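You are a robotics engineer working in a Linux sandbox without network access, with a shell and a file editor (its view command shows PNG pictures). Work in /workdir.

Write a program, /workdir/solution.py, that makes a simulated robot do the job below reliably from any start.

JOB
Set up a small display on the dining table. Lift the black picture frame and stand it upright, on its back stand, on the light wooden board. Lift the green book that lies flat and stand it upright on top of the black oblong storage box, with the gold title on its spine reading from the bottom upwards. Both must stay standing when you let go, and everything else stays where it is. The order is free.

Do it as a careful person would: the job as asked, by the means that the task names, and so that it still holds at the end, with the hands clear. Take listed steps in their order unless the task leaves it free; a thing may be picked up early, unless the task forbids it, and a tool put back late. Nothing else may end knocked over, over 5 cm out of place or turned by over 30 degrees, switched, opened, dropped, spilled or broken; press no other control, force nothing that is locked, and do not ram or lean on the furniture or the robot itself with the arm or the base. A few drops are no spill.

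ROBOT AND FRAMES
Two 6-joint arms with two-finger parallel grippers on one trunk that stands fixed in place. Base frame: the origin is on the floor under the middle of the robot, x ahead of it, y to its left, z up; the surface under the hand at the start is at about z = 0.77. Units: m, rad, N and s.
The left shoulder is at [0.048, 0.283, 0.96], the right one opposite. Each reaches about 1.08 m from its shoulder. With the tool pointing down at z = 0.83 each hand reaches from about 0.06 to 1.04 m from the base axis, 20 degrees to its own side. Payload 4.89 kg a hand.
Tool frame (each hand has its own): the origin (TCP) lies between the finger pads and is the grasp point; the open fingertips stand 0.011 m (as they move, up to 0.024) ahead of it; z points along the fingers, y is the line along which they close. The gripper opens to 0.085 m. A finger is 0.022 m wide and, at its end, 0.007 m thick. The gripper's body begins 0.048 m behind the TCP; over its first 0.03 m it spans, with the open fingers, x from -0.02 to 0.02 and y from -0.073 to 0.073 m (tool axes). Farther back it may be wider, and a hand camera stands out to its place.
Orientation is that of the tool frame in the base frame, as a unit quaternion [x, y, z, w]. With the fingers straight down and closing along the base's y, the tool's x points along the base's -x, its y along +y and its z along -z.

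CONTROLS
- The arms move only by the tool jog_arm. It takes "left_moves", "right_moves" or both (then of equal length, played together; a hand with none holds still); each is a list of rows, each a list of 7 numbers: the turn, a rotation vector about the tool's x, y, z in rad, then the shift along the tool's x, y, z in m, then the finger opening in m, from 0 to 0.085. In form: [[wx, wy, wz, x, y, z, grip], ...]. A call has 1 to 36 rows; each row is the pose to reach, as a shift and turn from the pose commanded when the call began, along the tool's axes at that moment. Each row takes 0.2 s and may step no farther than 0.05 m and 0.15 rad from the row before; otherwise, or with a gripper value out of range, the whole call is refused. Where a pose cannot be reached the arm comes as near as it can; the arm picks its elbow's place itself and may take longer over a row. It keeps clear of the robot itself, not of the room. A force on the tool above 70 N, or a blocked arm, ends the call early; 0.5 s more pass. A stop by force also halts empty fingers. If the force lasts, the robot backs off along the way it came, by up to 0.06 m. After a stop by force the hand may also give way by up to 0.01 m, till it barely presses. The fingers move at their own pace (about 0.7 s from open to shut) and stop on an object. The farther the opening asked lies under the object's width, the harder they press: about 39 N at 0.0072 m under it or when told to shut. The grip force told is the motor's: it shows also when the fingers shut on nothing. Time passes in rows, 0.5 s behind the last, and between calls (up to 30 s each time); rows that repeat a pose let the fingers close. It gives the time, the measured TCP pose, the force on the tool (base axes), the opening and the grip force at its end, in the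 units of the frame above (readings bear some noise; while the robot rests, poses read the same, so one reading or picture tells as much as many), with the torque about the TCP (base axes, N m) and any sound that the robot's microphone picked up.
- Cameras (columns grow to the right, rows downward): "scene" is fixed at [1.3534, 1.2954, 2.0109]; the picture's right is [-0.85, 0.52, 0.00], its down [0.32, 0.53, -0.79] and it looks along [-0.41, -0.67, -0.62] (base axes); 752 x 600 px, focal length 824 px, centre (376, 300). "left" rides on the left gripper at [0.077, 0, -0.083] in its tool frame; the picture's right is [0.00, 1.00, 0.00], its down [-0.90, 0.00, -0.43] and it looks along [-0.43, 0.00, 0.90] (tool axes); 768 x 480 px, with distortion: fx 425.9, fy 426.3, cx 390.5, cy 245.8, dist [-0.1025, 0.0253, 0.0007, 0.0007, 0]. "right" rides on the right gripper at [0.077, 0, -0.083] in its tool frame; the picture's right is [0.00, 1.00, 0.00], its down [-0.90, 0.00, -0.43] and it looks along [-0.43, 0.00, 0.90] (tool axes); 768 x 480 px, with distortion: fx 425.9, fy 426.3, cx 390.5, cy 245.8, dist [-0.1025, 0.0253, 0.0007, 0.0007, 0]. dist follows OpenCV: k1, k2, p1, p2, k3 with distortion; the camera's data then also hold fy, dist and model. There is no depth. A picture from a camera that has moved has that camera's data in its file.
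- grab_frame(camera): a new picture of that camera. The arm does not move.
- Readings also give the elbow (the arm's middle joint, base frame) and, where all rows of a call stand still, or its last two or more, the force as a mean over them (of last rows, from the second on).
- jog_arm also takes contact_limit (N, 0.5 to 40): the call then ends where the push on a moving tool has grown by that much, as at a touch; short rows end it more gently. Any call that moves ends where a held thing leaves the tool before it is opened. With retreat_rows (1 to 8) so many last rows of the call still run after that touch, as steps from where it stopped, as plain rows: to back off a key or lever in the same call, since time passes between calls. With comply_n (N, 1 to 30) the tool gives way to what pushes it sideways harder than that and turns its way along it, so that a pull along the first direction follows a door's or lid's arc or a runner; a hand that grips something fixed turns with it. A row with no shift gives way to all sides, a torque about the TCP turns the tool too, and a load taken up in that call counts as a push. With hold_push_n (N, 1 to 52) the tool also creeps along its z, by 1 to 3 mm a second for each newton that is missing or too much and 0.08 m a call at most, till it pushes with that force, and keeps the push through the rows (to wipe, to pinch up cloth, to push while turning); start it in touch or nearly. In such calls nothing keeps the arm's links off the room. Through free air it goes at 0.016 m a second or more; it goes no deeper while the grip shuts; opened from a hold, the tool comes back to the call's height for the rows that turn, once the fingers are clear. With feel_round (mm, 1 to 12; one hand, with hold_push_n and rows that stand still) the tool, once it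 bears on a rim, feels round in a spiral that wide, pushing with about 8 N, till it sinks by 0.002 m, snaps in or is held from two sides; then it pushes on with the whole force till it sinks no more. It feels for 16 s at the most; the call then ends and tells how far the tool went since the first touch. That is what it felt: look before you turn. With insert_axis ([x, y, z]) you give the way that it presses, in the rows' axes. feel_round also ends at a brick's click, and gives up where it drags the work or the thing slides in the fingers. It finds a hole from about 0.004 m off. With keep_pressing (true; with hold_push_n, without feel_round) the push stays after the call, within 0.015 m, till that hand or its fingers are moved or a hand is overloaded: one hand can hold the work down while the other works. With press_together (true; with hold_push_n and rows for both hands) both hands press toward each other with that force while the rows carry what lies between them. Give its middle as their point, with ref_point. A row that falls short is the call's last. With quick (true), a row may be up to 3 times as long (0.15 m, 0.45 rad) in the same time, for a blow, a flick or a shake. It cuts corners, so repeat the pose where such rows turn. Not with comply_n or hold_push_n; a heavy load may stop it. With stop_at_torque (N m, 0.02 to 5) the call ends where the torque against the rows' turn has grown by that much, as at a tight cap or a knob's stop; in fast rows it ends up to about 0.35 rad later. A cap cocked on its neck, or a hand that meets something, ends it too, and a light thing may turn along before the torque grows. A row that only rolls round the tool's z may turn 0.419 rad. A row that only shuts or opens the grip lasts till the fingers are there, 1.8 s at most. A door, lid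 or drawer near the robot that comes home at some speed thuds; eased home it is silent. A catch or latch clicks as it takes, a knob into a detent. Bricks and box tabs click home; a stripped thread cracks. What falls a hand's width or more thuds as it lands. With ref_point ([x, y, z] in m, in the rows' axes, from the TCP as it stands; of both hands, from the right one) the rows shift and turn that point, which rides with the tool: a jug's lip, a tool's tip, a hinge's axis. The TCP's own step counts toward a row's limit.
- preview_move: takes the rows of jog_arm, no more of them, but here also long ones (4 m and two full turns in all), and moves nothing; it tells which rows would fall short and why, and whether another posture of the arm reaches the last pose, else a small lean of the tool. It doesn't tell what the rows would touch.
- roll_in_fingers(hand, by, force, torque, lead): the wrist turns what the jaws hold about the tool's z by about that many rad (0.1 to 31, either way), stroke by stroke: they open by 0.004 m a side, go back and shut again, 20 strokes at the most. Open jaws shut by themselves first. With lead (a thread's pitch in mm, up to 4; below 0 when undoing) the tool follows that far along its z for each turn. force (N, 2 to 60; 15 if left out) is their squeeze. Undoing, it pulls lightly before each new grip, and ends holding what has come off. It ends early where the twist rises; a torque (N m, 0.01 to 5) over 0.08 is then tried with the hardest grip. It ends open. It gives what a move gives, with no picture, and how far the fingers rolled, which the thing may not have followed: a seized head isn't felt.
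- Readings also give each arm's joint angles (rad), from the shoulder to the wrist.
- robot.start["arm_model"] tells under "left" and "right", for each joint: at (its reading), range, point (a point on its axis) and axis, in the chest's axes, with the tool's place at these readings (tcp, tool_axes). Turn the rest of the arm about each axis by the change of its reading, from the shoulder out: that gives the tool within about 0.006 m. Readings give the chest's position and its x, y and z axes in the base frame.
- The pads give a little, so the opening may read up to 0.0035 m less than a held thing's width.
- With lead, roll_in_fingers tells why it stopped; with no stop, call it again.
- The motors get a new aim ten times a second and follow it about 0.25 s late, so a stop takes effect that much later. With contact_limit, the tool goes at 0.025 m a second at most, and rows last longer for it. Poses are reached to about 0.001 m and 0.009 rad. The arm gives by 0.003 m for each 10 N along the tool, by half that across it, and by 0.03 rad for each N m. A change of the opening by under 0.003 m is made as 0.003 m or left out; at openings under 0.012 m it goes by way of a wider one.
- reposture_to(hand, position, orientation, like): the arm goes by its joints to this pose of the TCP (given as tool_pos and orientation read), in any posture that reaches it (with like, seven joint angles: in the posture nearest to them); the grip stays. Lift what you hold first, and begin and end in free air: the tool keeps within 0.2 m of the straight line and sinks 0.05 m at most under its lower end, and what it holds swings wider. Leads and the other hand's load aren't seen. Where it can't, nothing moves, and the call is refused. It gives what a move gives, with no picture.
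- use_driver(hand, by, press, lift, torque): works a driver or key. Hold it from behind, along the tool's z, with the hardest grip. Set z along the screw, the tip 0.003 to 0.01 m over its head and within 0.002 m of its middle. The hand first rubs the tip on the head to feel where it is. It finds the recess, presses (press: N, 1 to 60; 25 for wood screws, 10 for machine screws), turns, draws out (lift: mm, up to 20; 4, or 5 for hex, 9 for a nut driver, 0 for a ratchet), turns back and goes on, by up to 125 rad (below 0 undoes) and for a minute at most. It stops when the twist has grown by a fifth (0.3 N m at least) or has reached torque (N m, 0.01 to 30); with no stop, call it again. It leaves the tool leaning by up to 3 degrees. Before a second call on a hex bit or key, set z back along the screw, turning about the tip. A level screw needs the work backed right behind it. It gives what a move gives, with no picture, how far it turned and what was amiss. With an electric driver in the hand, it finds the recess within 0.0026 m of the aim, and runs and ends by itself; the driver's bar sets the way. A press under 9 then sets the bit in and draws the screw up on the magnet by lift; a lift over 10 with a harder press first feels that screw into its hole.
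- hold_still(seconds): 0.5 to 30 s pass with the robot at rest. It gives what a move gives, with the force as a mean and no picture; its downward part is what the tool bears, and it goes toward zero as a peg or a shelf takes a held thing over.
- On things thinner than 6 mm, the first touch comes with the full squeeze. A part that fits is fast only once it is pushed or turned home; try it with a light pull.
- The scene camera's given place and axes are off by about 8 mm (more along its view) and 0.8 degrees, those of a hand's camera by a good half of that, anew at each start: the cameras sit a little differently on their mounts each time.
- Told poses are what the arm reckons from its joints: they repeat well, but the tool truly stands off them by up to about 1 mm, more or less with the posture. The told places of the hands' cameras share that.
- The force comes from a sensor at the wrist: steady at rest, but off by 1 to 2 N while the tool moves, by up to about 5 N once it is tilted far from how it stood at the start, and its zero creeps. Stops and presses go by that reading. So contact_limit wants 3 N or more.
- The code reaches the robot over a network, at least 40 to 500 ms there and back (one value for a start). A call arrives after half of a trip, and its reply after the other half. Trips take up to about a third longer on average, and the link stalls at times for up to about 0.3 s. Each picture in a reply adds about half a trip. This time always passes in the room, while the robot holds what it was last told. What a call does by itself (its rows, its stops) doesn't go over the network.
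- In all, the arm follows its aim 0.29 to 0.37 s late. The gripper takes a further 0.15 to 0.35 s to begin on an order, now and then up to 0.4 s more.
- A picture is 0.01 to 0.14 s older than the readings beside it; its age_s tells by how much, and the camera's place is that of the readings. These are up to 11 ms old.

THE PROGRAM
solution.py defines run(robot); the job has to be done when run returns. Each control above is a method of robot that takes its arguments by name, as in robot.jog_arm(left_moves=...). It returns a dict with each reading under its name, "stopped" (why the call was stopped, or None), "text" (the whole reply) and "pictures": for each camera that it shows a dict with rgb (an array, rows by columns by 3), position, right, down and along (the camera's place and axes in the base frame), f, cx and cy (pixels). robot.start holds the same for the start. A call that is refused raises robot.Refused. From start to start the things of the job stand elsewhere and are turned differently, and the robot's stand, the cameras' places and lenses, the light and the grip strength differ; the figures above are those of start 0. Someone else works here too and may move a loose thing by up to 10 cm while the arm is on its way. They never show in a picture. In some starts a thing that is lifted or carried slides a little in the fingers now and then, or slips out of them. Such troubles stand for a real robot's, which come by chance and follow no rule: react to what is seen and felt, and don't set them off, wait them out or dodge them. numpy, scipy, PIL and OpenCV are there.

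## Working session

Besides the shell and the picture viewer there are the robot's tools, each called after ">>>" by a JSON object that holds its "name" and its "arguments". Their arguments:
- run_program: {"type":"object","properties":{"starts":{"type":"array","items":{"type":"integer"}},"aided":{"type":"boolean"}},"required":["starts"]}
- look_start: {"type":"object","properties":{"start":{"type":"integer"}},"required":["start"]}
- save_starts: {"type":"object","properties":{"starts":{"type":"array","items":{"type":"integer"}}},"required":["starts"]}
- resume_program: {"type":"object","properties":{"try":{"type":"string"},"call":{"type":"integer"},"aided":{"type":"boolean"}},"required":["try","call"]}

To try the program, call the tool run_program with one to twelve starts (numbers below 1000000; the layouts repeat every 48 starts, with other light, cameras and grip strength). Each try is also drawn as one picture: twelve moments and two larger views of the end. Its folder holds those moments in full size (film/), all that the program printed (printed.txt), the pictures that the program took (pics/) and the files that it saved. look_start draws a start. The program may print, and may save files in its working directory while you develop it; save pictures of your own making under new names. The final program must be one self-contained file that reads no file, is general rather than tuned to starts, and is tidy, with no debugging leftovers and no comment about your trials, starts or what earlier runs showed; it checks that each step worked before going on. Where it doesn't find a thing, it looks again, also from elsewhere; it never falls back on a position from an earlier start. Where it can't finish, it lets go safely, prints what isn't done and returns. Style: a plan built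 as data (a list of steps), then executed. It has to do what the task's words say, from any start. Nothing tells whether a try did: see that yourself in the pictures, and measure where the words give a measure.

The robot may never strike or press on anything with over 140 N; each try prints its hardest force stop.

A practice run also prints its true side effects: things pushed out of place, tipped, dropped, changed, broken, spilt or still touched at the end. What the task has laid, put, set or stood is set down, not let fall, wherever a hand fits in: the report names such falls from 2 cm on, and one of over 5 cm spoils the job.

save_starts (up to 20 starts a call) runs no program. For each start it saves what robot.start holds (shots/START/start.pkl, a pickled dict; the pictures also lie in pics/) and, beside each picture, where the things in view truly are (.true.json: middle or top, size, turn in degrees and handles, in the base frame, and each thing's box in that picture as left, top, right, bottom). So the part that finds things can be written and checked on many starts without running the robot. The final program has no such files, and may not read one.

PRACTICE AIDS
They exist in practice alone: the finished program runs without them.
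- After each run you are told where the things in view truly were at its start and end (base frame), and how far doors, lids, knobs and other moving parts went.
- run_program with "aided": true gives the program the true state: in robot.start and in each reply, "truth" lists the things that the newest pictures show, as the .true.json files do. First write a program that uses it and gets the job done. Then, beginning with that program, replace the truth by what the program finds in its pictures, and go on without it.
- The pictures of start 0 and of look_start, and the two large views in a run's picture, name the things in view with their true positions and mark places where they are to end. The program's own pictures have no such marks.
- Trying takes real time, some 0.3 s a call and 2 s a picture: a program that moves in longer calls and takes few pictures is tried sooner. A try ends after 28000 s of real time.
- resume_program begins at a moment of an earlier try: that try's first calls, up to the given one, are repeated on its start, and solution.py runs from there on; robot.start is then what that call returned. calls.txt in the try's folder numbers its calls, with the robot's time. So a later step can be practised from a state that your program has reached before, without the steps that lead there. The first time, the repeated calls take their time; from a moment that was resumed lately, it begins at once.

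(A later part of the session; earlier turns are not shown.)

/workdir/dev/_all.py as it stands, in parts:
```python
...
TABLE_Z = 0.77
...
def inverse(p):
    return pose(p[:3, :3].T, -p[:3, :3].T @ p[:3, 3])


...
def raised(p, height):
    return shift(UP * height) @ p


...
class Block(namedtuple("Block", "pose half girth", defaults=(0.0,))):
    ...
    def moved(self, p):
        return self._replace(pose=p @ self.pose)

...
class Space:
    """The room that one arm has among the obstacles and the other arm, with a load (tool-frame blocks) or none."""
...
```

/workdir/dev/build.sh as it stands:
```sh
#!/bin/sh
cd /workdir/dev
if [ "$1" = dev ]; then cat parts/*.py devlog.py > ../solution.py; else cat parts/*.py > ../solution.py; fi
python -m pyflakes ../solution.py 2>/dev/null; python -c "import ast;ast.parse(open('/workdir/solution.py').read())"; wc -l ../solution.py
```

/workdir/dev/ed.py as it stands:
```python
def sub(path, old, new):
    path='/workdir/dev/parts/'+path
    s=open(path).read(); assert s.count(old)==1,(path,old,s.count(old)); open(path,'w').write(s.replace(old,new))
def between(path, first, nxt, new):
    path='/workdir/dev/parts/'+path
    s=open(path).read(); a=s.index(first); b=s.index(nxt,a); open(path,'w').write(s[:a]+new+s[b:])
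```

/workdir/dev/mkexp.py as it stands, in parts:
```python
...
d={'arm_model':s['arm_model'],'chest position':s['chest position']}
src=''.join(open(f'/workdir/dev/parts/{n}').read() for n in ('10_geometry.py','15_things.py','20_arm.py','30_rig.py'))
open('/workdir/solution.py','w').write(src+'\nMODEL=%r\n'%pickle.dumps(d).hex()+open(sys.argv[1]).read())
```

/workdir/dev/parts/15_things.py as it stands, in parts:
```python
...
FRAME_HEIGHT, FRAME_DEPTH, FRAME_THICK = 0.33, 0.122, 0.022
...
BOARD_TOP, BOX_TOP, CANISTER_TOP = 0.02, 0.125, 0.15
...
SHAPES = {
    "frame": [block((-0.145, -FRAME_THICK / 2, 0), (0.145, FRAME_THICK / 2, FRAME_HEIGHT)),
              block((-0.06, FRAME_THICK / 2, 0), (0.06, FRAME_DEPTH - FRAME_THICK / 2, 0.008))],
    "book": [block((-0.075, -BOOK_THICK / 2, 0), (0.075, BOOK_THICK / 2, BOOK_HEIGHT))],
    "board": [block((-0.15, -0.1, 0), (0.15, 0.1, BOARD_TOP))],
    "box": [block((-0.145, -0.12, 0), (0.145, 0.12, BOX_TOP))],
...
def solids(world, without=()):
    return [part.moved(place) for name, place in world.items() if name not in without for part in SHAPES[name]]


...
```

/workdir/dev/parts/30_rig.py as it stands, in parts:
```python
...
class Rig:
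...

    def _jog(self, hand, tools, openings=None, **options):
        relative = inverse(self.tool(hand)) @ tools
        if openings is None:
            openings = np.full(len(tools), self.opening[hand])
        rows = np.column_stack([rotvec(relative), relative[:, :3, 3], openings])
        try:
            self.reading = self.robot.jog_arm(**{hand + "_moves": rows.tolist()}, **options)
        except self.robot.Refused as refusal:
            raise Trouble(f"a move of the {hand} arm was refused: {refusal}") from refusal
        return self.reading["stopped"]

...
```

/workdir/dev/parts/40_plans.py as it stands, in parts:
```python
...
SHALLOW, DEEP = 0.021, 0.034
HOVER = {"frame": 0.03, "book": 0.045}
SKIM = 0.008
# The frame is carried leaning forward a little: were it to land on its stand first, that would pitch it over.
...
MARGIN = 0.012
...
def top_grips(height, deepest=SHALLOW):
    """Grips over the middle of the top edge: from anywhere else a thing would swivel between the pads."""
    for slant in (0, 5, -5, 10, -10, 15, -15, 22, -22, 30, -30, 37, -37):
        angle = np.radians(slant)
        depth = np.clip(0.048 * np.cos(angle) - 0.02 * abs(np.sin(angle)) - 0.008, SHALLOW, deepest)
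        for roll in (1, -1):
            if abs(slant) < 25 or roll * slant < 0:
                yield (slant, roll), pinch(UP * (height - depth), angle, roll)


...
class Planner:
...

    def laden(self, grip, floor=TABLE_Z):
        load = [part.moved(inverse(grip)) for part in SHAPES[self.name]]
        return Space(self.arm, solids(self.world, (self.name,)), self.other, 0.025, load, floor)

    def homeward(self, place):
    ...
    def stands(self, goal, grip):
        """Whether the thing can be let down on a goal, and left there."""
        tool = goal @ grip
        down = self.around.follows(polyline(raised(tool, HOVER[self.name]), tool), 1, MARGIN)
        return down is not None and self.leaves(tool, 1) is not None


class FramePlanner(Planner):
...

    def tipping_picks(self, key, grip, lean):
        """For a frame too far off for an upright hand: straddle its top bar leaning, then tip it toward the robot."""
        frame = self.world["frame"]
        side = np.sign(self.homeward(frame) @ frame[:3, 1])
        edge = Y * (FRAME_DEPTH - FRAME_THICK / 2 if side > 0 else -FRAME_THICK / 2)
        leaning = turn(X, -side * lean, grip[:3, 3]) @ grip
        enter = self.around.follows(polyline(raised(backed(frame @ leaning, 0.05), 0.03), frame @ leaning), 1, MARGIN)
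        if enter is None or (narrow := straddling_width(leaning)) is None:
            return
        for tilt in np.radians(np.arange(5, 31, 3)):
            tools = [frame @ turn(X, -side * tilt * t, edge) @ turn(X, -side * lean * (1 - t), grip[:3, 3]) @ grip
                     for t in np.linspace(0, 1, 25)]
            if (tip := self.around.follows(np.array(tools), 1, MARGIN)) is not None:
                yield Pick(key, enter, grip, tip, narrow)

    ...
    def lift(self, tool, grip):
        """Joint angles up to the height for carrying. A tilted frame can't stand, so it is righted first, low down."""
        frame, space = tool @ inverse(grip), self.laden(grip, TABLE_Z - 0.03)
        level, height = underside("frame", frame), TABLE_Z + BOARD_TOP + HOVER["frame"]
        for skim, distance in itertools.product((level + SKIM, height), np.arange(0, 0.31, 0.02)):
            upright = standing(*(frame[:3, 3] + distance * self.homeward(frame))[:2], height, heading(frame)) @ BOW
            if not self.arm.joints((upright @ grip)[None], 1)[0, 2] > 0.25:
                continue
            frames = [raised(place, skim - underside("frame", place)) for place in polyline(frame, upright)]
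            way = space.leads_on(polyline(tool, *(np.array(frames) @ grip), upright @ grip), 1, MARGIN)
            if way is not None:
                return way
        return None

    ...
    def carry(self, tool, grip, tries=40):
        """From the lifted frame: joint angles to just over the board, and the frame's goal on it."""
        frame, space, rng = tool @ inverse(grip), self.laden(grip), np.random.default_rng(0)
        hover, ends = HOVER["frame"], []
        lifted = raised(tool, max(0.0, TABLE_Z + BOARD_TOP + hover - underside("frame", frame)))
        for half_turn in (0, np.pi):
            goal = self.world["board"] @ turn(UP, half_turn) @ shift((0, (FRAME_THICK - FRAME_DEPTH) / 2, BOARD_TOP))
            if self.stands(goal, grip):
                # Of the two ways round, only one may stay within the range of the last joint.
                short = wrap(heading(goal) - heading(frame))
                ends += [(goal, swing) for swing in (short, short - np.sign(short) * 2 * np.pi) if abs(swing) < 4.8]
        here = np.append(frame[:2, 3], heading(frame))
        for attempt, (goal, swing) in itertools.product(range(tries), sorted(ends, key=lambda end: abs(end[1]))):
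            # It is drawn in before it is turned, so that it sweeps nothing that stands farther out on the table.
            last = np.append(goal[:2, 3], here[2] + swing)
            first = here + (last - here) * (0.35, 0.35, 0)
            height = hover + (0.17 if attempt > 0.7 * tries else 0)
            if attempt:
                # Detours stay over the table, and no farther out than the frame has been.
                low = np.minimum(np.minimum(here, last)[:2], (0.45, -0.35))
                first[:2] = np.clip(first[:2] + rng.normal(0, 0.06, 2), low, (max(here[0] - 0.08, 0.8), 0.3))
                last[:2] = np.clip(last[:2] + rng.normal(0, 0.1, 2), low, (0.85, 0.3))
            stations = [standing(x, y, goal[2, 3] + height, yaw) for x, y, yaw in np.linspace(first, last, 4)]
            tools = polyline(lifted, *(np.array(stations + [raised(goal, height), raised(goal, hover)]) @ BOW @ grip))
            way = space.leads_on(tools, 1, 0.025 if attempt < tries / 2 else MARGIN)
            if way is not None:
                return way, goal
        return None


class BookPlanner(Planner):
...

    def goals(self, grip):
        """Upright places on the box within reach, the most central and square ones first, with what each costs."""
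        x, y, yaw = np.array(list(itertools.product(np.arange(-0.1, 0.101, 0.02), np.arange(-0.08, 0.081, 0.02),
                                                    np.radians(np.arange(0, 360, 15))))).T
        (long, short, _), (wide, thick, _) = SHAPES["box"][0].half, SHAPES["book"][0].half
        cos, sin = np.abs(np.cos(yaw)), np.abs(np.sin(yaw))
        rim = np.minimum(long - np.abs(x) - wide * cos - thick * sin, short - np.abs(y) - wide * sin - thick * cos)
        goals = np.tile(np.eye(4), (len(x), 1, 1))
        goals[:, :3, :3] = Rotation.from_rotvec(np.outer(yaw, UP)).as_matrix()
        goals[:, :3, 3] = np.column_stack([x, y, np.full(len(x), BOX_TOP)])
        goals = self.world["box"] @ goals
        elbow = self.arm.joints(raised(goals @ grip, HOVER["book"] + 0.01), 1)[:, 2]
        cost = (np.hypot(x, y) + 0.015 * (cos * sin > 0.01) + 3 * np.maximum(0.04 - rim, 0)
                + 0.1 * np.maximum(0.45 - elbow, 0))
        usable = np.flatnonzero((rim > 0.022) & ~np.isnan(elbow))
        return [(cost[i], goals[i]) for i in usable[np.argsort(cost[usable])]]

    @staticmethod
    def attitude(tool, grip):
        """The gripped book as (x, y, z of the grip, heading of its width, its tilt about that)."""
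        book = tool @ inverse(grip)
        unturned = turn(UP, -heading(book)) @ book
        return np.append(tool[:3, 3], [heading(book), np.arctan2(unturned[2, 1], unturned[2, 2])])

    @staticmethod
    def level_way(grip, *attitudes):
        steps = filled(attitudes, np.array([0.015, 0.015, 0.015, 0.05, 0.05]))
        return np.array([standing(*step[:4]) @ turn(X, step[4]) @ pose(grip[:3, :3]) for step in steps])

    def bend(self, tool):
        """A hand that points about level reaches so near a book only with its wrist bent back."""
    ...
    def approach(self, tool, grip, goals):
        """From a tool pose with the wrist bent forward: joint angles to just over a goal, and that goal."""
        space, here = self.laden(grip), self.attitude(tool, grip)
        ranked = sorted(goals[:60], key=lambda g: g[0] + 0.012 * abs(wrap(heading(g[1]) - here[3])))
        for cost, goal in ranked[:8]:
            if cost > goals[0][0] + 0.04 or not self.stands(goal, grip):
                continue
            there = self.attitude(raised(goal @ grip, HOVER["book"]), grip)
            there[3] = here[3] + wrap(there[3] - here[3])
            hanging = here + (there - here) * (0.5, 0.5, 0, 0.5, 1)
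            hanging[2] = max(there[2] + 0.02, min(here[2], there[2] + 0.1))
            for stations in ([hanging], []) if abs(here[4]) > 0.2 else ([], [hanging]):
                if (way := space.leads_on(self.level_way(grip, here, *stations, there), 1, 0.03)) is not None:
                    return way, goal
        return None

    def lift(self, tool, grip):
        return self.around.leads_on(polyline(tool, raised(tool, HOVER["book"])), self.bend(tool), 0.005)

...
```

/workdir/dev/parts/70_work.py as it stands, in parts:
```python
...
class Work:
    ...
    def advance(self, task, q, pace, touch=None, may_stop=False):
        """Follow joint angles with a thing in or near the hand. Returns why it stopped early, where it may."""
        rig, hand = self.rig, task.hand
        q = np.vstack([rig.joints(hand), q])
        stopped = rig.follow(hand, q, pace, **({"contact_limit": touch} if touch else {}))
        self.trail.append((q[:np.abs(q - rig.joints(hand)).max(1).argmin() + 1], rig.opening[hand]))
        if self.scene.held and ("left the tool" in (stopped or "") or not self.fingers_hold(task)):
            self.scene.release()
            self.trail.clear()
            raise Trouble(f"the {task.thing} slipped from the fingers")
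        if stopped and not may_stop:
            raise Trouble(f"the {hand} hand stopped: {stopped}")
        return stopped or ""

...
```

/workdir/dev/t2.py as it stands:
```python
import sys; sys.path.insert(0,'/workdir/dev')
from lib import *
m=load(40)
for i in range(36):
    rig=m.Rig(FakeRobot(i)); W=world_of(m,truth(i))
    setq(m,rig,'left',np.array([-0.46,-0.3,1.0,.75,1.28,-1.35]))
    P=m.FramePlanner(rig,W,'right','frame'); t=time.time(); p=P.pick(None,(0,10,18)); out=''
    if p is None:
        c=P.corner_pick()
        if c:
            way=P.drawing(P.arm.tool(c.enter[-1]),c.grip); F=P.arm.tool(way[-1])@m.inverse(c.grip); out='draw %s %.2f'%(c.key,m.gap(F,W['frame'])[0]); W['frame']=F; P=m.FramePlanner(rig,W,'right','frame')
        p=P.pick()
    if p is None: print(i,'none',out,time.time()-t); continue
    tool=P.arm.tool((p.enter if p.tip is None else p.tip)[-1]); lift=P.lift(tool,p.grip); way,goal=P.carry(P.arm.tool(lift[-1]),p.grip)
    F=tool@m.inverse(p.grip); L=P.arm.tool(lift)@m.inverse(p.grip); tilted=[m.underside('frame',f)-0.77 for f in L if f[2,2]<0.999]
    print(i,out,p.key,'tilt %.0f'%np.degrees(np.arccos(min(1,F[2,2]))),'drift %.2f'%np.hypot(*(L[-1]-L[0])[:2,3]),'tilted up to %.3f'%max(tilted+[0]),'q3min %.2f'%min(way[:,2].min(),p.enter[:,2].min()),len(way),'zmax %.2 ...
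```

>>> {"name": "run_program", "arguments": {"starts": [2,4,14,17,22,28,29,32,33,34,35], "aided": true}}

```text
start 2: the program ran to its end; ended at 163 s after 102 calls; force stops 0; side effects: none; picture: runs/015_start2/film.png
truly, at the start (base frame, m): standing picture middle [0.903, -0.165, 0.935], turned -72.0 degrees; board top [0.618, -0.37, 0.79], turned -105.0 degrees; book middle [0.47, 0.13, 0.933], turned -179.0 degrees; black storage box middle [0.831, 0.177, 0.832], turned -169.0 degrees; tea canister middle [0.47, 0.13, 0.837], turned 180.0 degrees; wooden board middle [0.618, -0.37, 0.78], turned -105.0 degrees
truly, at the end (base frame, m): standing picture middle [0.62, -0.37, 0.955], turned -105.0 degrees; board top [0.618, -0.37, 0.79], turned -105.0 degrees; book middle [0.809, 0.171, 0.995], turned -169.0 degrees; black storage box middle [0.831, 0.177, 0.832], turned -169.0 degrees
frame (0, 1, 10) slid 3 t 59
book (-5, 1) slid 23 t 146
Done: the frame upright on the board.
Done: the book upright on the box.

start 4: the program ran to its end; ended at 255 s after 119 calls; force stops 0; side effects: none; picture: runs/015_start4/film.png
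truly, at the start (base frame, m): standing picture middle [0.999, -0.147, 0.935], turned 150.0 degrees; board top [0.524, -0.25, 0.79], turned -144.0 degrees; book middle [0.52, 0.13, 0.933], turned -179.0 degrees; black storage box middle [0.919, 0.251, 0.832], turned -138.0 degrees; tea canister middle [0.52, 0.13, 0.837], turned -180.0 degrees; wooden board middle [0.524, -0.25, 0.78], turned -144.0 degrees
truly, at the end (base frame, m): standing picture middle [0.525, -0.248, 0.955], turned 36.0 degrees; board top [0.524, -0.25, 0.79], turned -144.0 degrees; book middle [0.918, 0.252, 0.995], turned -138.0 degrees; black storage box middle [0.919, 0.251, 0.832], turned -138.0 degrees
MOVED frame draw_nearer frame [-209.  127.    0.]
frame (-22, 1, 0) slid 3 t 116
book (-22, 1) slid -3 t 231
Done: the frame upright on the board.
Done: the book upright on the box.

start 14: the program ran to its end; ended at 303 s after 126 calls; force stops 0; side effects: standing frame tipped; picture: runs/015_start14/film.png
truly, at the start (base frame, m): standing picture middle [0.985, -0.15, 0.935], turned -126.0 degrees; board top [0.53, -0.265, 0.79], turned -163.0 degrees; book middle [0.52, 0.23, 0.933], turned -179.0 degrees; black storage box middle [0.811, 0.3, 0.832], turned -55.0 degrees; tea canister middle [0.52, 0.23, 0.837], turned 180.0 degrees; wooden board middle [0.53, -0.265, 0.78], turned -163.0 degrees
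truly, at the end (base frame, m): standing picture middle [0.696, -0.027, 0.842], turned -125.0 degrees; board top [0.53, -0.265, 0.79], turned -163.0 degrees; book middle [0.811, 0.302, 0.995], turned 125.0 degrees; black storage box middle [0.811, 0.3, 0.832], turned -55.0 degrees
WRONG frame carry frame [ 173. -144.  146.]
frame: the frame slipped from the fingers
WRONG frame carry frame [  34. -178.  145.]
WRONG frame watch frame [  34. -178.  145.]
WRONG frame watch frame [  34. -178.  145.]
WRONG frame watch frame [  34. -178.  145.]
frame: the frame isn't to be seen
WRONG book watch frame [  34. -178.  145.]
WRONG book read_title frame [  34. -178.  145.]
WRONG book reach_for frame [  34. -178.  145.]
WRONG book reach_for frame [  34. -178.  145.]
WRONG book grasp frame [  34. -178.  145.]
WRONG book lift frame [  34. -178.  145.]
WRONG book carry frame [  34. -178.  145.]
WRONG book carry frame [  34. -178.  145.]
WRONG book carry frame [  34. -178.  145.]
WRONG book carry frame [  34. -178.  145.]
WRONG book set_down frame [  34. -178.  145.]
book (0, 1) slid 2 t 237
WRONG book let_go frame [  34. -178.  145.]
WRONG book inspect frame [  34. -178.  145.]
WRONG frame watch frame [  34. -178.  145.]
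WRONG frame watch frame [  34. -178.  145.]
WRONG frame watch frame [  34. -178.  145.]
frame: the frame isn't to be seen
NOT done: the frame upright on the board.
Done: the book upright on the box.

start 17: the program ran to its end; ended at 207 s after 110 calls; force stops 0; side effects: none; picture: runs/015_start17/film.png
truly, at the start (base frame, m): standing picture middle [1.075, -0.388, 0.935], turned -135.0 degrees; board top [0.501, -0.096, 0.79], turned -48.0 degrees; book middle [0.57, 0.18, 0.933], turned -179.0 degrees; black storage box middle [0.879, 0.294, 0.832], turned 154.0 degrees; tea canister middle [0.57, 0.18, 0.837], turned -180.0 degrees
truly, at the end (base frame, m): standing picture middle [0.502, -0.095, 0.955], turned -47.0 degrees; board top [0.501, -0.096, 0.79], turned -48.0 degrees; book middle [0.879, 0.294, 0.995], turned 64.0 degrees; black storage box middle [0.879, 0.294, 0.832], turned 154.0 degrees
frame (-37, 1, 10) slid 7 t 87
book (10, 1) slid 5 t 189
Done: the frame upright on the board.
Done: the book upright on the box.

start 22: the program ran to its end; ended at 168 s after 104 calls; force stops 0; side effects: none; picture: runs/015_start22/film.png
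truly, at the start (base frame, m): standing picture middle [0.913, -0.298, 0.935], turned 32.0 degrees; board top [0.501, -0.094, 0.79], turned -24.0 degrees; book middle [0.52, 0.18, 0.933], turned -179.0 degrees; black storage box middle [0.926, 0.195, 0.832], turned 42.0 degrees; tea canister middle [0.52, 0.18, 0.837], turned 180.0 degrees; wooden board middle [0.501, -0.094, 0.78], turned -24.0 degrees
truly, at the end (base frame, m): standing picture middle [0.503, -0.093, 0.955], turned -24.0 degrees; board top [0.501, -0.094, 0.79], turned -24.0 degrees; book middle [0.839, 0.143, 0.995], turned -138.0 degrees; black storage box middle [0.926, 0.195, 0.832], turned 42.0 degrees
frame (15, 1, 0) slid 2 t 62
book (-10, 1) slid 22 t 150
Done: the frame upright on the board.
Done: the book upright on the box.

start 28: the program ran to its end; ended at 230 s after 161 calls; force stops 0; side effects: none; picture: runs/015_start28/film.png
truly, at the start (base frame, m): standing picture middle [0.81, -0.383, 0.935], turned -114.0 degrees; board top [0.461, -0.206, 0.79], turned -110.0 degrees; book middle [0.47, 0.13, 0.933], turned -179.0 degrees; black storage box middle [0.802, 0.19, 0.832], turned 74.0 degrees; tea canister middle [0.47, 0.13, 0.837], turned 180.0 degrees; wooden board middle [0.461, -0.206, 0.78], turned -110.0 degrees
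truly, at the end (base frame, m): standing picture middle [0.462, -0.206, 0.955], turned -110.0 degrees; board top [0.461, -0.206, 0.79], turned -110.0 degrees; book middle [0.802, 0.191, 0.995], turned 74.0 degrees; black storage box middle [0.802, 0.19, 0.832], turned 74.0 degrees
frame: the frame has slid toward the fingertips
frame: the frame has slid toward the fingertips
frame (0, 1, 0) slid -0 t 127
book (0, 1) slid -0 t 215
Done: the frame upright on the board.
Done: the book upright on the box.

start 29: the program ran to its end; ended at 236 s after 130 calls; force stops 0; side effects: none; picture: runs/015_start29/film.png
truly, at the start (base frame, m): standing picture middle [0.797, -0.348, 0.935], turned -83.0 degrees; board top [0.492, -0.369, 0.79], turned 176.0 degrees; book middle [0.52, 0.18, 0.933], turned -179.0 degrees; black storage box middle [0.866, 0.31, 0.832], turned -156.0 degrees; wooden board middle [0.492, -0.369, 0.78], turned 176.0 degrees; tea canister middle [0.52, 0.18, 0.837], turned 180.0 degrees
truly, at the end (base frame, m): standing picture middle [0.492, -0.368, 0.955], turned -3.0 degrees; board top [0.492, -0.369, 0.79], turned 176.0 degrees; book middle [0.866, 0.308, 0.995], turned 114.0 degrees; black storage box middle [0.866, 0.31, 0.832], turned -156.0 degrees
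frame: the frame has slid toward the fingertips
frame (0, 1, 0) slid -0 t 113
book (5, 1) slid 8 t 216
Done: the frame upright on the board.
Done: the book upright on the box.

start 32: the program ran to its end; ended at 177 s after 100 calls; force stops 0; side effects: none; picture: runs/015_start32/film.png
truly, at the start (base frame, m): standing picture middle [0.755, -0.113, 0.935], turned 166.0 degrees; board top [0.603, -0.408, 0.79], turned -34.0 degrees; book middle [0.52, 0.13, 0.933], turned -179.0 degrees; black storage box middle [0.805, 0.233, 0.832], turned 76.0 degrees; tea canister middle [0.52, 0.13, 0.837], turned 180.0 degrees; wooden board middle [0.603, -0.408, 0.78], turned -34.0 degrees
truly, at the end (base frame, m): standing picture middle [0.603, -0.409, 0.955], turned 146.0 degrees; book middle [0.805, 0.235, 0.995], turned 76.0 degrees; black storage box middle [0.805, 0.233, 0.832], turned 76.0 degrees
frame (0, 1, 0) slid -2 t 59
book (0, 1) slid 2 t 160
Done: the frame upright on the board.
Done: the book upright on the box.

start 33: the program ran to its end; ended at 151 s after 96 calls; force stops 0; side effects: none; picture: runs/015_start33/film.png
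truly, at the start (base frame, m): standing picture middle [0.839, -0.253, 0.935], turned -94.0 degrees; board top [0.547, -0.209, 0.79], turned 106.0 degrees; book middle [0.57, 0.23, 0.933], turned -179.0 degrees; black storage box middle [0.828, 0.278, 0.832], turned 150.0 degrees; tea canister middle [0.57, 0.23, 0.837], turned 180.0 degrees; wooden board middle [0.547, -0.209, 0.78], turned 106.0 degrees
truly, at the end (base frame, m): standing picture middle [0.55, -0.207, 0.955], turned -74.0 degrees; board top [0.547, -0.209, 0.79], turned 106.0 degrees; book middle [0.828, 0.278, 0.995], turned 60.0 degrees; black storage box middle [0.828, 0.278, 0.832], turned 150.0 degrees
frame (0, 1, 0) slid -0 t 50
book (0, 1) slid -2 t 135
Done: the frame upright on the board.
Done: the book upright on the box.

start 34: the program ran to its end; ended at 186 s after 102 calls; force stops 0; side effects: none; picture: runs/015_start34/film.png
truly, at the start (base frame, m): standing picture middle [0.855, -0.34, 0.935], turned 88.0 degrees; board top [0.56, -0.309, 0.79], turned 54.0 degrees; book middle [0.52, 0.18, 0.933], turned -179.0 degrees; black storage box middle [0.851, 0.237, 0.832], turned -114.0 degrees; tea canister middle [0.52, 0.18, 0.837], turned 180.0 degrees; wooden board middle [0.56, -0.309, 0.78], turned 54.0 degrees
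truly, at the end (base frame, m): standing picture middle [0.558, -0.309, 0.955], turned 54.0 degrees; board top [0.56, -0.309, 0.79], turned 54.0 degrees; book middle [0.849, 0.237, 0.995], turned 67.0 degrees; black storage box middle [0.851, 0.237, 0.832], turned -114.0 degrees
frame (0, 1, 10) slid 3 t 68
book (5, 1) slid 9 t 168
Done: the frame upright on the board.
Done: the book upright on the box.

start 35: the program ran to its end; ended at 187 s after 99 calls; force stops 0; side effects: none; picture: runs/015_start35/film.png
truly, at the start (base frame, m): standing picture middle [0.9, -0.076, 0.935], turned 113.0 degrees; board top [0.442, -0.13, 0.79], turned 168.0 degrees; book middle [0.52, 0.18, 0.933], turned -179.0 degrees; black storage box middle [0.83, 0.261, 0.832], turned -6.0 degrees; tea canister middle [0.52, 0.18, 0.837], turned 180.0 degrees; wooden board middle [0.442, -0.13, 0.78], turned 168.0 degrees
truly, at the end (base frame, m): standing picture middle [0.442, -0.132, 0.955], turned 169.0 degrees; board top [0.442, -0.13, 0.79], turned 168.0 degrees; book middle [0.832, 0.26, 0.995], turned 83.0 degrees; black storage box middle [0.83, 0.261, 0.832], turned -6.0 degrees
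frame (0, 1, 34) slid 7 t 68
book (0, 1) slid 0 t 169
Done: the frame upright on the board.
Done: the book upright on the box.
```

```bash
cd /workdir/runs; sed -n 1,36p 015_start14/log.txt | cut -c1-330; for s in 28 29; do echo == $s; grep -B5 -A6 "slid tow" 015_start$s/log.txt | cut -c1-330; done
```

```text
  look 0.0 cpu 2.8  book[0.516 0.232 0.933] frame[ 0.984 -0.145  0.935] box[0.809 0.304 0.833] board[ 0.529 -0.262  0.78 ]
frame watch
    jog right 11  5.7 p [ 0.379 -0.361  1.43 ] q [-0.34 -0.27  1.01  0.86  1.46 -0.78] F [0.5, -0.5, -0.3] w 0.0852  
    jog left 13  9.1 p [0.36  0.336 1.451] q [-0.52 -0.31  0.98  0.7   1.2  -1.45] F [0.0, 0.6, -1.3] w 0.0852  
  look 9.1 cpu 0.7  book[0 2 0] frame[2 4 0] box[1 3 0] board[3 2 0]
frame draw_nearer
frame reach_for
    jog right 20  15.1 p [ 0.842 -0.236  1.253] q [-0.04  0.61  0.61  1.52  1.24  1.61] F [0.1, -0.2, -0.7] w 0.0852  
  look 15.1 cpu 3.0  book[0 0 0] frame[4 0 0] box[2 1 0] board[ 3 -1  0]
    jog right 8  20.9 p [ 0.928 -0.149  1.137] q [0.05 0.87 0.5  1.72 1.18 2.33] F [-0.4, -0.8, -0.5] w 0.0852  
  look 20.9 cpu 0.7  book[0 0 0] frame[3 1 0] box[2 1 0] board[ 3 -1  0]
  pick (-30, 1, 0) None
frame grasp
    jog right 10 {'contact_limit': 6} 25.8 p [ 0.948 -0.12   1.076] q [0.09 0.96 0.48 1.81 1.19 2.36] F [-0.8, -0.7, -0.8] w 0.0852  
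  look 25.8 cpu 0.6  book[0 0 0] frame[3 1 0] box[2 1 0] board[2 0 0]
    jog right 8  30.4 p [ 0.948 -0.12   1.076] q [0.09 0.96 0.49 1.81 1.19 2.36] F [-0.1, -0.7, -0.7] w 0.0221  
frame lift
    jog right 10  33.1 p [ 0.938 -0.115  1.126] q [0.1  0.93 0.42 1.74 1.21 2.36] F [0.0, -0.3, -8.2] w 0.0221  
  look 33.1 cpu 0.5  book[0 0 0] frame[2 0 1] box[2 0 0] board[ 2 -1  0] grip [-0.001 -0.001  0.306]
frame carry
    jog right 19 {'contact_limit': 4.5} 40.0 p [ 0.825 -0.139  1.127] q [0.08 0.54 1.1  2.02 1.2  2.34] F [-0.6, -0.3, -7.2] w 0.0221 stopped in row 17 (right hand): the force on the tool changed by as much as was asked; the commanded pose now lies on the row's li 
  look 40.0 cpu 0.5  book[0 0 0] frame[2 0 1] box[2 1 0] board[ 2 -1  0] grip [-0.002 -0.001  0.312]
    jog right 17 {'contact_limit': 4.5} 42.2 p [ 0.824 -0.14   1.133] q [0.08 0.53 1.09 2.   1.2  2.34] F [-0.8, -0.2, -0.4] w 0.0221 stopped in row 3 (right hand): the force on the tool changed by as much as was asked; the commanded pose now lies on the row's lin 
  look 42.2 cpu 0.7  book[0 0 0] frame(UNSEEN)[ 173 -144  146]WRONG(array([ 0.696, -0.027,  0.842]), -125.0, 90) box[2 1 0] board[ 2 -1  0] grip [-0.002 -0.001  0.312]
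    jog right 17 {'contact_limit': 4.5} 49.8 p [ 0.689 -0.168  1.132] q [0.06 0.18 1.57 2.15 1.24 2.4 ] F [0.1, -0.3, -1.1] w 0.0  
>>> frame: the frame slipped from the fingers
    jog right 10  54.3 p [ 0.689 -0.168  1.132] q [0.06 0.18 1.57 2.15 1.24 2.4 ] F [0.3, -0.2, -0.8] w 0.0852  
    jog right 10  57.0 p [ 0.614 -0.214  1.217] q [-0.02 -0.04  1.59  1.92  1.21  2.32] F [0.2, -0.6, -1.1] w 0.0852  
  look 57.0 cpu 9.9  book[0 0 0] frame(UNSEEN)[  34 -178  145]WRONG(array([ 0.696, -0.027,  0.842]), -125.0, 90) box[2 1 0] board[ 2 -1  0]
frame watch
    jog right 26  73.3 p [ 0.367 -0.358  1.42 ] q [-0.26 -0.22  0.98  0.78  1.55 -0.78] F [0.4, -0.2, -0.1] w 0.0852  
    jog left 4  74.8 p [0.344 0.329 1.449] q [-0.5  -0.3   0.95  0.63  1.23 -1.62] F [-0.1, 0.7, -1.2] w 0.0852  
  look 74.8 cpu 8.7  book[0 0 0] frame(UNSEEN)[  34 -178  145]WRONG(array([ 0.696, -0.027,  0.842]), -125.0, 90) box[2 1 0] board[ 2 -1  0]
    jog right 8  86.3 p [ 0.544 -0.467  1.357] q [-0.5   0.04  0.97  1.    1.33 -1.58] F [0.2, -0.1, -0.4] w 0.0852  
    jog left 8  88.6 p [0.537 0.406 1.398] q [-0.44  0.06  0.84  0.88  1.23 -1.63] F [-0.6, 0.3, -0.7] w 0.0852  
  look 88.6 cpu 6.5  book[ 0 -1  0] frame(UNSEEN)[  34 -178  145]WRONG(array([ 0.696, -0.027,  0.842]), -125.0, 90) box[1 0 0] board[ 2 -2  0]
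== 28
    jog right 8  26.5 p [ 0.765 -0.365  1.066] q [-0.11  0.5   1.14  1.64  1.57  1.87] F [-0.4, 2.6, 0.5] w 0.022  
frame lift
    jog right 9  29.0 p [ 0.757 -0.361  1.116] q [-0.1   0.46  1.08  1.57  1.59  1.88] F [0.0, 0.6, -6.7] w 0.022  
  look 29.0 cpu 0.7  book[1 0 0] frame[ 2 -3 -1] box[3 0 0] board[ 2 -2  0] grip [-0.005 -0.002  0.343]
frame carry
>>> frame: the frame has slid toward the fingertips
  look 29.0 cpu 0.6  book[1 0 0] frame[ 2 -3 -1] box[3 0 0] board[ 2 -2  0] grip [-0.005 -0.002  0.343]
    jog right 9 {'contact_limit': 9} 32.9 p [ 0.763 -0.364  1.112] q [-0.11  0.49  1.04  1.54  1.58  1.88] F [0.5, 1.3, -4.2] w 0.022 stopped in row 7 (right hand): the force on the tool changed by as much as was asked; the commanded pose now lies on the row's lin 
    jog right 10  36.2 p [ 0.764 -0.365  1.112] q [-0.11  0.49  1.04  1.54  1.58  1.88] F [-0.7, 0.7, 0.6] w 0.0848  
    jog right 9  38.7 p [ 0.713 -0.369  1.197] q [-0.12  0.37  0.99  1.37  1.58  1.86] F [0.5, 1.0, 0.7] w 0.0848  
  look 38.7 cpu 0.6  book[2 0 0] frame[ 2 -3  0] box[3 0 0] board[ 2 -2  0]
frame watch
--
    jog right 9  64.5 p [ 0.755 -0.365  1.115] q [-0.11  0.45  1.09  1.57  1.59  1.88] F [0.2, 0.8, -6.9] w 0.022  
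  look 64.5 cpu 0.7  book[1 0 0] frame[ 1 -3  0] box[3 0 0] board[ 2 -2  0] grip [-0.001 -0.002  0.296]
frame carry
    jog right 16 {'contact_limit': 4.5} 69.7 p [ 0.687 -0.332  1.117] q [-0.07  0.29  1.31  1.64  1.59  1.92] F [0.0, 0.8, 0.0] w 0.0232 stopped in row 10 (right hand): the force on the tool changed by as much as was asked; the commanded pose now lies on the row's li 
  look 69.7 cpu 0.6  book[1 0 0] frame[ 2 -2 -1] box[3 0 0] board[ 2 -2  0] grip [-0.003 -0.003  0.348]
>>> frame: the frame has slid toward the fingertips
  look 69.7 cpu 0.5  book[1 0 0] frame[ 1 -3 -1] box[3 0 0] board[ 2 -2  0] grip [-0.003 -0.003  0.348]
    jog right 8 {'contact_limit': 9} 73.3 p [ 0.691 -0.333  1.117] q [-0.07  0.3   1.3   1.62  1.58  1.92] F [-1.6, 0.0, -0.1] w 0.022 stopped in row 6 (right hand): the force on the tool changed by as much as was asked; the commanded pose now lies on the row's lin 
    jog right 10  78.0 p [ 0.691 -0.333  1.117] q [-0.07  0.3   1.29  1.61  1.58  1.92] F [0.2, 1.1, 0.8] w 0.0851  
    jog right 9  80.4 p [ 0.641 -0.34   1.202] q [-0.09  0.19  1.22  1.43  1.58  1.9 ] F [0.1, 0.9, 1.0] w 0.0851  
  look 80.4 cpu 0.5  book[1 0 0] frame[ 3 -2  0] box[3 0 0] board[ 2 -1  0]
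frame watch
== 29
    jog right 8  36.0 p [ 0.746 -0.357  1.066] q [-0.1   0.45  1.21  1.66  1.57  1.34] F [0.0, 0.3, 0.3] w 0.0218  
frame lift
    jog right 9  38.8 p [ 0.735 -0.359  1.116] q [-0.11  0.4   1.16  1.6   1.56  1.33] F [-0.2, 0.3, -3.1] w 0.0218  
  look 38.8 cpu 0.7  book[ 0 -1  0] frame[-1 -1  0] box[ 1 -1  0] board[0 0 0] grip [0.001 0.001 0.347]
frame carry
>>> frame: the frame has slid toward the fingertips
  look 38.8 cpu 0.7  book[ 0 -1  0] frame[-1 -1 -1] box[ 1 -1  0] board[-1  0  0] grip [0.001 0.002 0.348]
    jog right 9 {'contact_limit': 9} 45.4 p [ 0.743 -0.356  1.116] q [-0.1   0.43  1.11  1.55  1.57  1.34] F [-1.1, 0.1, -4.7] w 0.0218 stopped in row 7 (right hand): the force on the tool changed by as much as was asked; the commanded pose now lies on the row's lin 
    jog right 10  50.4 p [ 0.743 -0.356  1.116] q [-0.11  0.43  1.11  1.56  1.57  1.34] F [-0.1, 0.2, -0.1] w 0.085  
    jog right 9  53.3 p [ 0.693 -0.361  1.201] q [-0.12  0.32  1.05  1.38  1.57  1.32] F [0.0, 0.0, 0.2] w 0.085  
  look 53.3 cpu 2.2  book[ 0 -1  0] frame[ 0 -3  0] box[ 1 -1  1] board[-1 -1  0]
frame watch
```

```bash
cd /workdir/dev; grep -n "HOVER" parts/*.py; python - <<'E'
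from ed import *
P='40_plans.py'
sub(P,'''HOVER = {"frame": 0.03, "book": 0.045}
''','')
sub(P,'- 0.02 * abs(np.sin(angle)) - 0.008,','- 0.02 * abs(np.sin(angle)) - 0.005,')
sub(P,'raised(tool, HOVER[self.name]), tool), 1, MARGIN)','raised(tool, self.hover(grip)), tool), 1, MARGIN)')
sub(P,'''    def tipping_picks(self''','''    @staticmethod
    def hover(grip):
        """Height over the board: so low that a frame which slides meets the table while the fingers still flank it."""
        return np.clip(FRAME_HEIGHT - grip[2, 3] - 0.004, 0.02, 0.03)

    def tipping_picks(self''')
sub(P,'TABLE_Z + BOARD_TOP + HOVER["frame"]','TABLE_Z + BOARD_TOP + self.hover(grip)')
sub(P,'hover, ends = HOVER["frame"], []','hover, ends = self.hover(grip), []')
sub(P,'''    def goals(self, grip):''','''    @staticmethod
    def hover(grip):
        return 0.045

    def goals(self, grip):''')
sub(P,'raised(goals @ grip, HOVER["book"] + 0.01)','raised(goals @ grip, self.hover(grip) + 0.01)')
sub(P,'raised(goal @ grip, HOVER["book"])','raised(goal @ grip, self.hover(grip))')
sub(P,'raised(tool, HOVER["book"])','raised(tool, self.hover(grip))')
P='30_rig.py'
sub(P,'''    def _jog(self''','''    def rest(self, seconds):
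        self.reading = self.robot.hold_still(seconds=seconds)

    def _jog(self''')
P='70_work.py'
sub(P,'''        if self.scene.held and ("left the tool"''','''        if self.scene.held and stopped:
            # Fingers that have lost their load take a moment to shut.
            rig.rest(1.5)
        if self.scene.held and ("left the tool"''')
E
./build.sh dev;  export OMP_NUM_THREADS=1 OPENBLAS_NUM_THREADS=1; python t2.py
```

```text
parts/40_plans.py:7:HOVER = {"frame": 0.03, "book": 0.045}
parts/40_plans.py:76:        down = self.around.follows(polyline(raised(tool, HOVER[self.name]), tool), 1, MARGIN)
parts/40_plans.py:144:        level, height = underside("frame", frame), TABLE_Z + BOARD_TOP + HOVER["frame"]
parts/40_plans.py:165:        hover, ends = HOVER["frame"], []
parts/40_plans.py:206:        elbow = self.arm.joints(raised(goals @ grip, HOVER["book"] + 0.01), 1)[:, 2]
parts/40_plans.py:260:            there = self.attitude(raised(goal @ grip, HOVER["book"]), grip)
parts/40_plans.py:270:        return self.around.leads_on(polyline(tool, raised(tool, HOVER["book"])), self.bend(tool), 0.005)
1590 ../solution.py
0  (-22, 1, 0) tilt 0 drift 0.00 tilted up to 0.000 q3min 0.18 31 zmax 1.12 0.2s
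1  (5, 1, 0) tilt 0 drift 0.02 tilted up to 0.000 q3min 0.31 33 zmax 1.12 0.2s
2  (0, 1, 10) tilt 5 drift 0.00 tilted up to 0.008 q3min 0.36 26 zmax 1.12 0.2s
3  (-10, 1, 0) tilt 0 drift 0.02 tilted up to 0.000 q3min 0.22 59 zmax 1.12 0.2s
4 draw (45, np.float64(1.0)) 0.21 (-30, 1, 0) tilt 0 drift 0.02 tilted up to 0.000 q3min 0.45 48 zmax 1.12 2.2s
5  (0, 1, 0) tilt 0 drift 0.00 tilted up to 0.000 q3min 1.14 33 zmax 1.12 0.1s
6  (-10, 1, 10) tilt 5 drift 0.08 tilted up to 0.008 q3min 0.16 42 zmax 1.12 0.2s
7  (0, 1, 10) tilt 5 drift 0.04 tilted up to 0.008 q3min 0.30 34 zmax 1.12 0.2s
8  (0, 1, 18) tilt 5 drift 0.04 tilted up to 0.008 q3min 0.34 22 zmax 1.12 0.2s
9  (5, 1, 0) tilt 0 drift 0.02 tilted up to 0.000 q3min 0.19 30 zmax 1.12 0.1s
10 draw (45, np.float64(-1.0)) 0.30 (15, 1, 0) tilt 0 drift 0.02 tilted up to 0.000 q3min 0.40 37 zmax 1.12 0.3s
11  (30, -1, 18) tilt 8 drift 0.10 tilted up to 0.008 q3min 0.28 37 zmax 1.12 2.2s
12  (0, 1, 0) tilt 0 drift 0.00 tilted up to 0.000 q3min 0.70 51 zmax 1.12 0.1s
13  (5, 1, 0) tilt 0 drift 0.02 tilted up to 0.000 q3min 0.21 25 zmax 1.12 0.5s
14  (-30, 1, 0) tilt 0 drift 0.00 tilted up to 0.000 q3min 0.48 50 zmax 1.12 1.9s
15  (0, 1, 0) tilt 0 drift 0.00 tilted up to 0.000 q3min 1.29 21 zmax 1.12 0.1s
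16 draw (35, np.float64(-1.0)) 0.18 (10, 1, 0) tilt 0 drift 0.00 tilted up to 0.000 q3min 0.36 30 zmax 1.12 0.2s
17  (-37, 1, 10) tilt 5 drift 0.02 tilted up to 0.008 q3min 0.34 48 zmax 1.12 1.7s
18  (-37, 1, 0) tilt 0 drift 0.02 tilted up to 0.000 q3min 0.37 54 zmax 1.12 1.5s
19  (0, 1, 0) tilt 0 drift 0.00 tilted up to 0.000 q3min 0.34 30 zmax 1.12 0.1s
20  (0, 1, 0) tilt 0 drift 0.00 tilted up to 0.000 q3min 0.54 35 zmax 1.12 0.1s
21  (0, 1, 26) tilt 11 drift 0.14 tilted up to 0.040 q3min 0.36 37 zmax 1.12 2.9s
22  (15, 1, 0) tilt 0 drift 0.02 tilted up to 0.000 q3min 0.38 39 zmax 1.12 0.1s
23  (0, 1, 0) tilt 0 drift 0.00 tilted up to 0.000 q3min 1.20 35 zmax 1.12 0.1s
24  (-5, 1, 34) tilt 17 drift 0.16 tilted up to 0.008 q3min 0.15 39 zmax 1.12 2.8s
25  (0, 1, 0) tilt 0 drift 0.00 tilted up to 0.000 q3min 1.03 34 zmax 1.12 0.1s
26  (0, 1, 0) tilt 0 drift 0.00 tilted up to 0.000 q3min 1.03 32 zmax 1.12 0.1s
27  (15, 1, 0) tilt 0 drift 0.00 tilted up to 0.000 q3min 0.30 40 zmax 1.12 0.1s
28  (0, 1, 0) tilt 0 drift 0.00 tilted up to 0.000 q3min 0.95 31 zmax 1.12 0.1s
29  (0, 1, 0) tilt 0 drift 0.00 tilted up to 0.000 q3min 1.02 34 zmax 1.12 0.1s
30  (0, 1, 0) tilt 0 drift 0.00 tilted up to 0.000 q3min 1.06 30 zmax 1.12 0.1s
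31  (-5, 1, 0) tilt 0 drift 0.00 tilted up to 0.000 q3min 0.44 35 zmax 1.12 0.1s
32  (0, 1, 0) tilt 0 drift 0.00 tilted up to 0.000 q3min 0.41 26 zmax 1.12 0.1s
33  (0, 1, 0) tilt 0 drift 0.00 tilted up to 0.000 q3min 0.74 25 zmax 1.12 0.1s
34  (0, 1, 10) tilt 5 drift 0.06 tilted up to 0.008 q3min 0.37 21 zmax 1.12 0.1s
35  (0, 1, 34) tilt 14 drift 0.16 tilted up to 0.008 q3min 0.25 41 zmax 1.12 2.3s
```

```bash
cd /workdir/dev; python - <<'E'
from ed import *
P='40_plans.py'
sub(P,'''    def laden(self, grip, floor=TABLE_Z):
        load = [part.moved(inverse(grip)) for part in SHAPES[self.name]]
        return Space(self.arm, solids(self.world, (self.name,)), self.other, 0.025, load, floor)
''','''    def laden(self, grip, floor=TABLE_Z, without=()):
        load = [part.moved(inverse(grip)) for part in SHAPES[self.name]]
        return Space(self.arm, solids(self.world, (self.name, *without)), self.other, 0.025, load, floor)
''')
sub(P,'tool @ inverse(grip), self.laden(grip), np.random.default_rng(0)','tool @ inverse(grip), self.laden(grip, without=["board"]), np.random.default_rng(0)')
E
./build.sh dev;  export OMP_NUM_THREADS=1 OPENBLAS_NUM_THREADS=1; python t2.py | awk '{print $1,$(NF-3),$(NF)}' | tr '\n' ';'
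```

```text
1590 ../solution.py
0 31 0.2s;1 33 0.1s;2 26 0.1s;3 59 0.2s;4 49 0.6s;5 33 0.1s;6 42 0.1s;7 34 0.1s;8 22 0.1s;9 30 0.1s;10 37 0.4s;11 30 0.2s;12 51 0.1s;13 25 0.7s;14 35 0.1s;15 21 0.1s;16 30 0.3s;17 44 0.1s;18 74 0.2s;19 30 0.1s;20 35 0.1s;21 25 0.4s;22 39 0.1s;23 35 0.1s;24 31 0.2s;25 34 0.1s;26 32 0.1s;27 40 0.1s;28 31 0.1s;29 34 0.1s;30 30 0.1s;31 35 0.1s;32 26 0.1s;33 25 0.1s;34 21 0.1s;35 30 0.2s;
```

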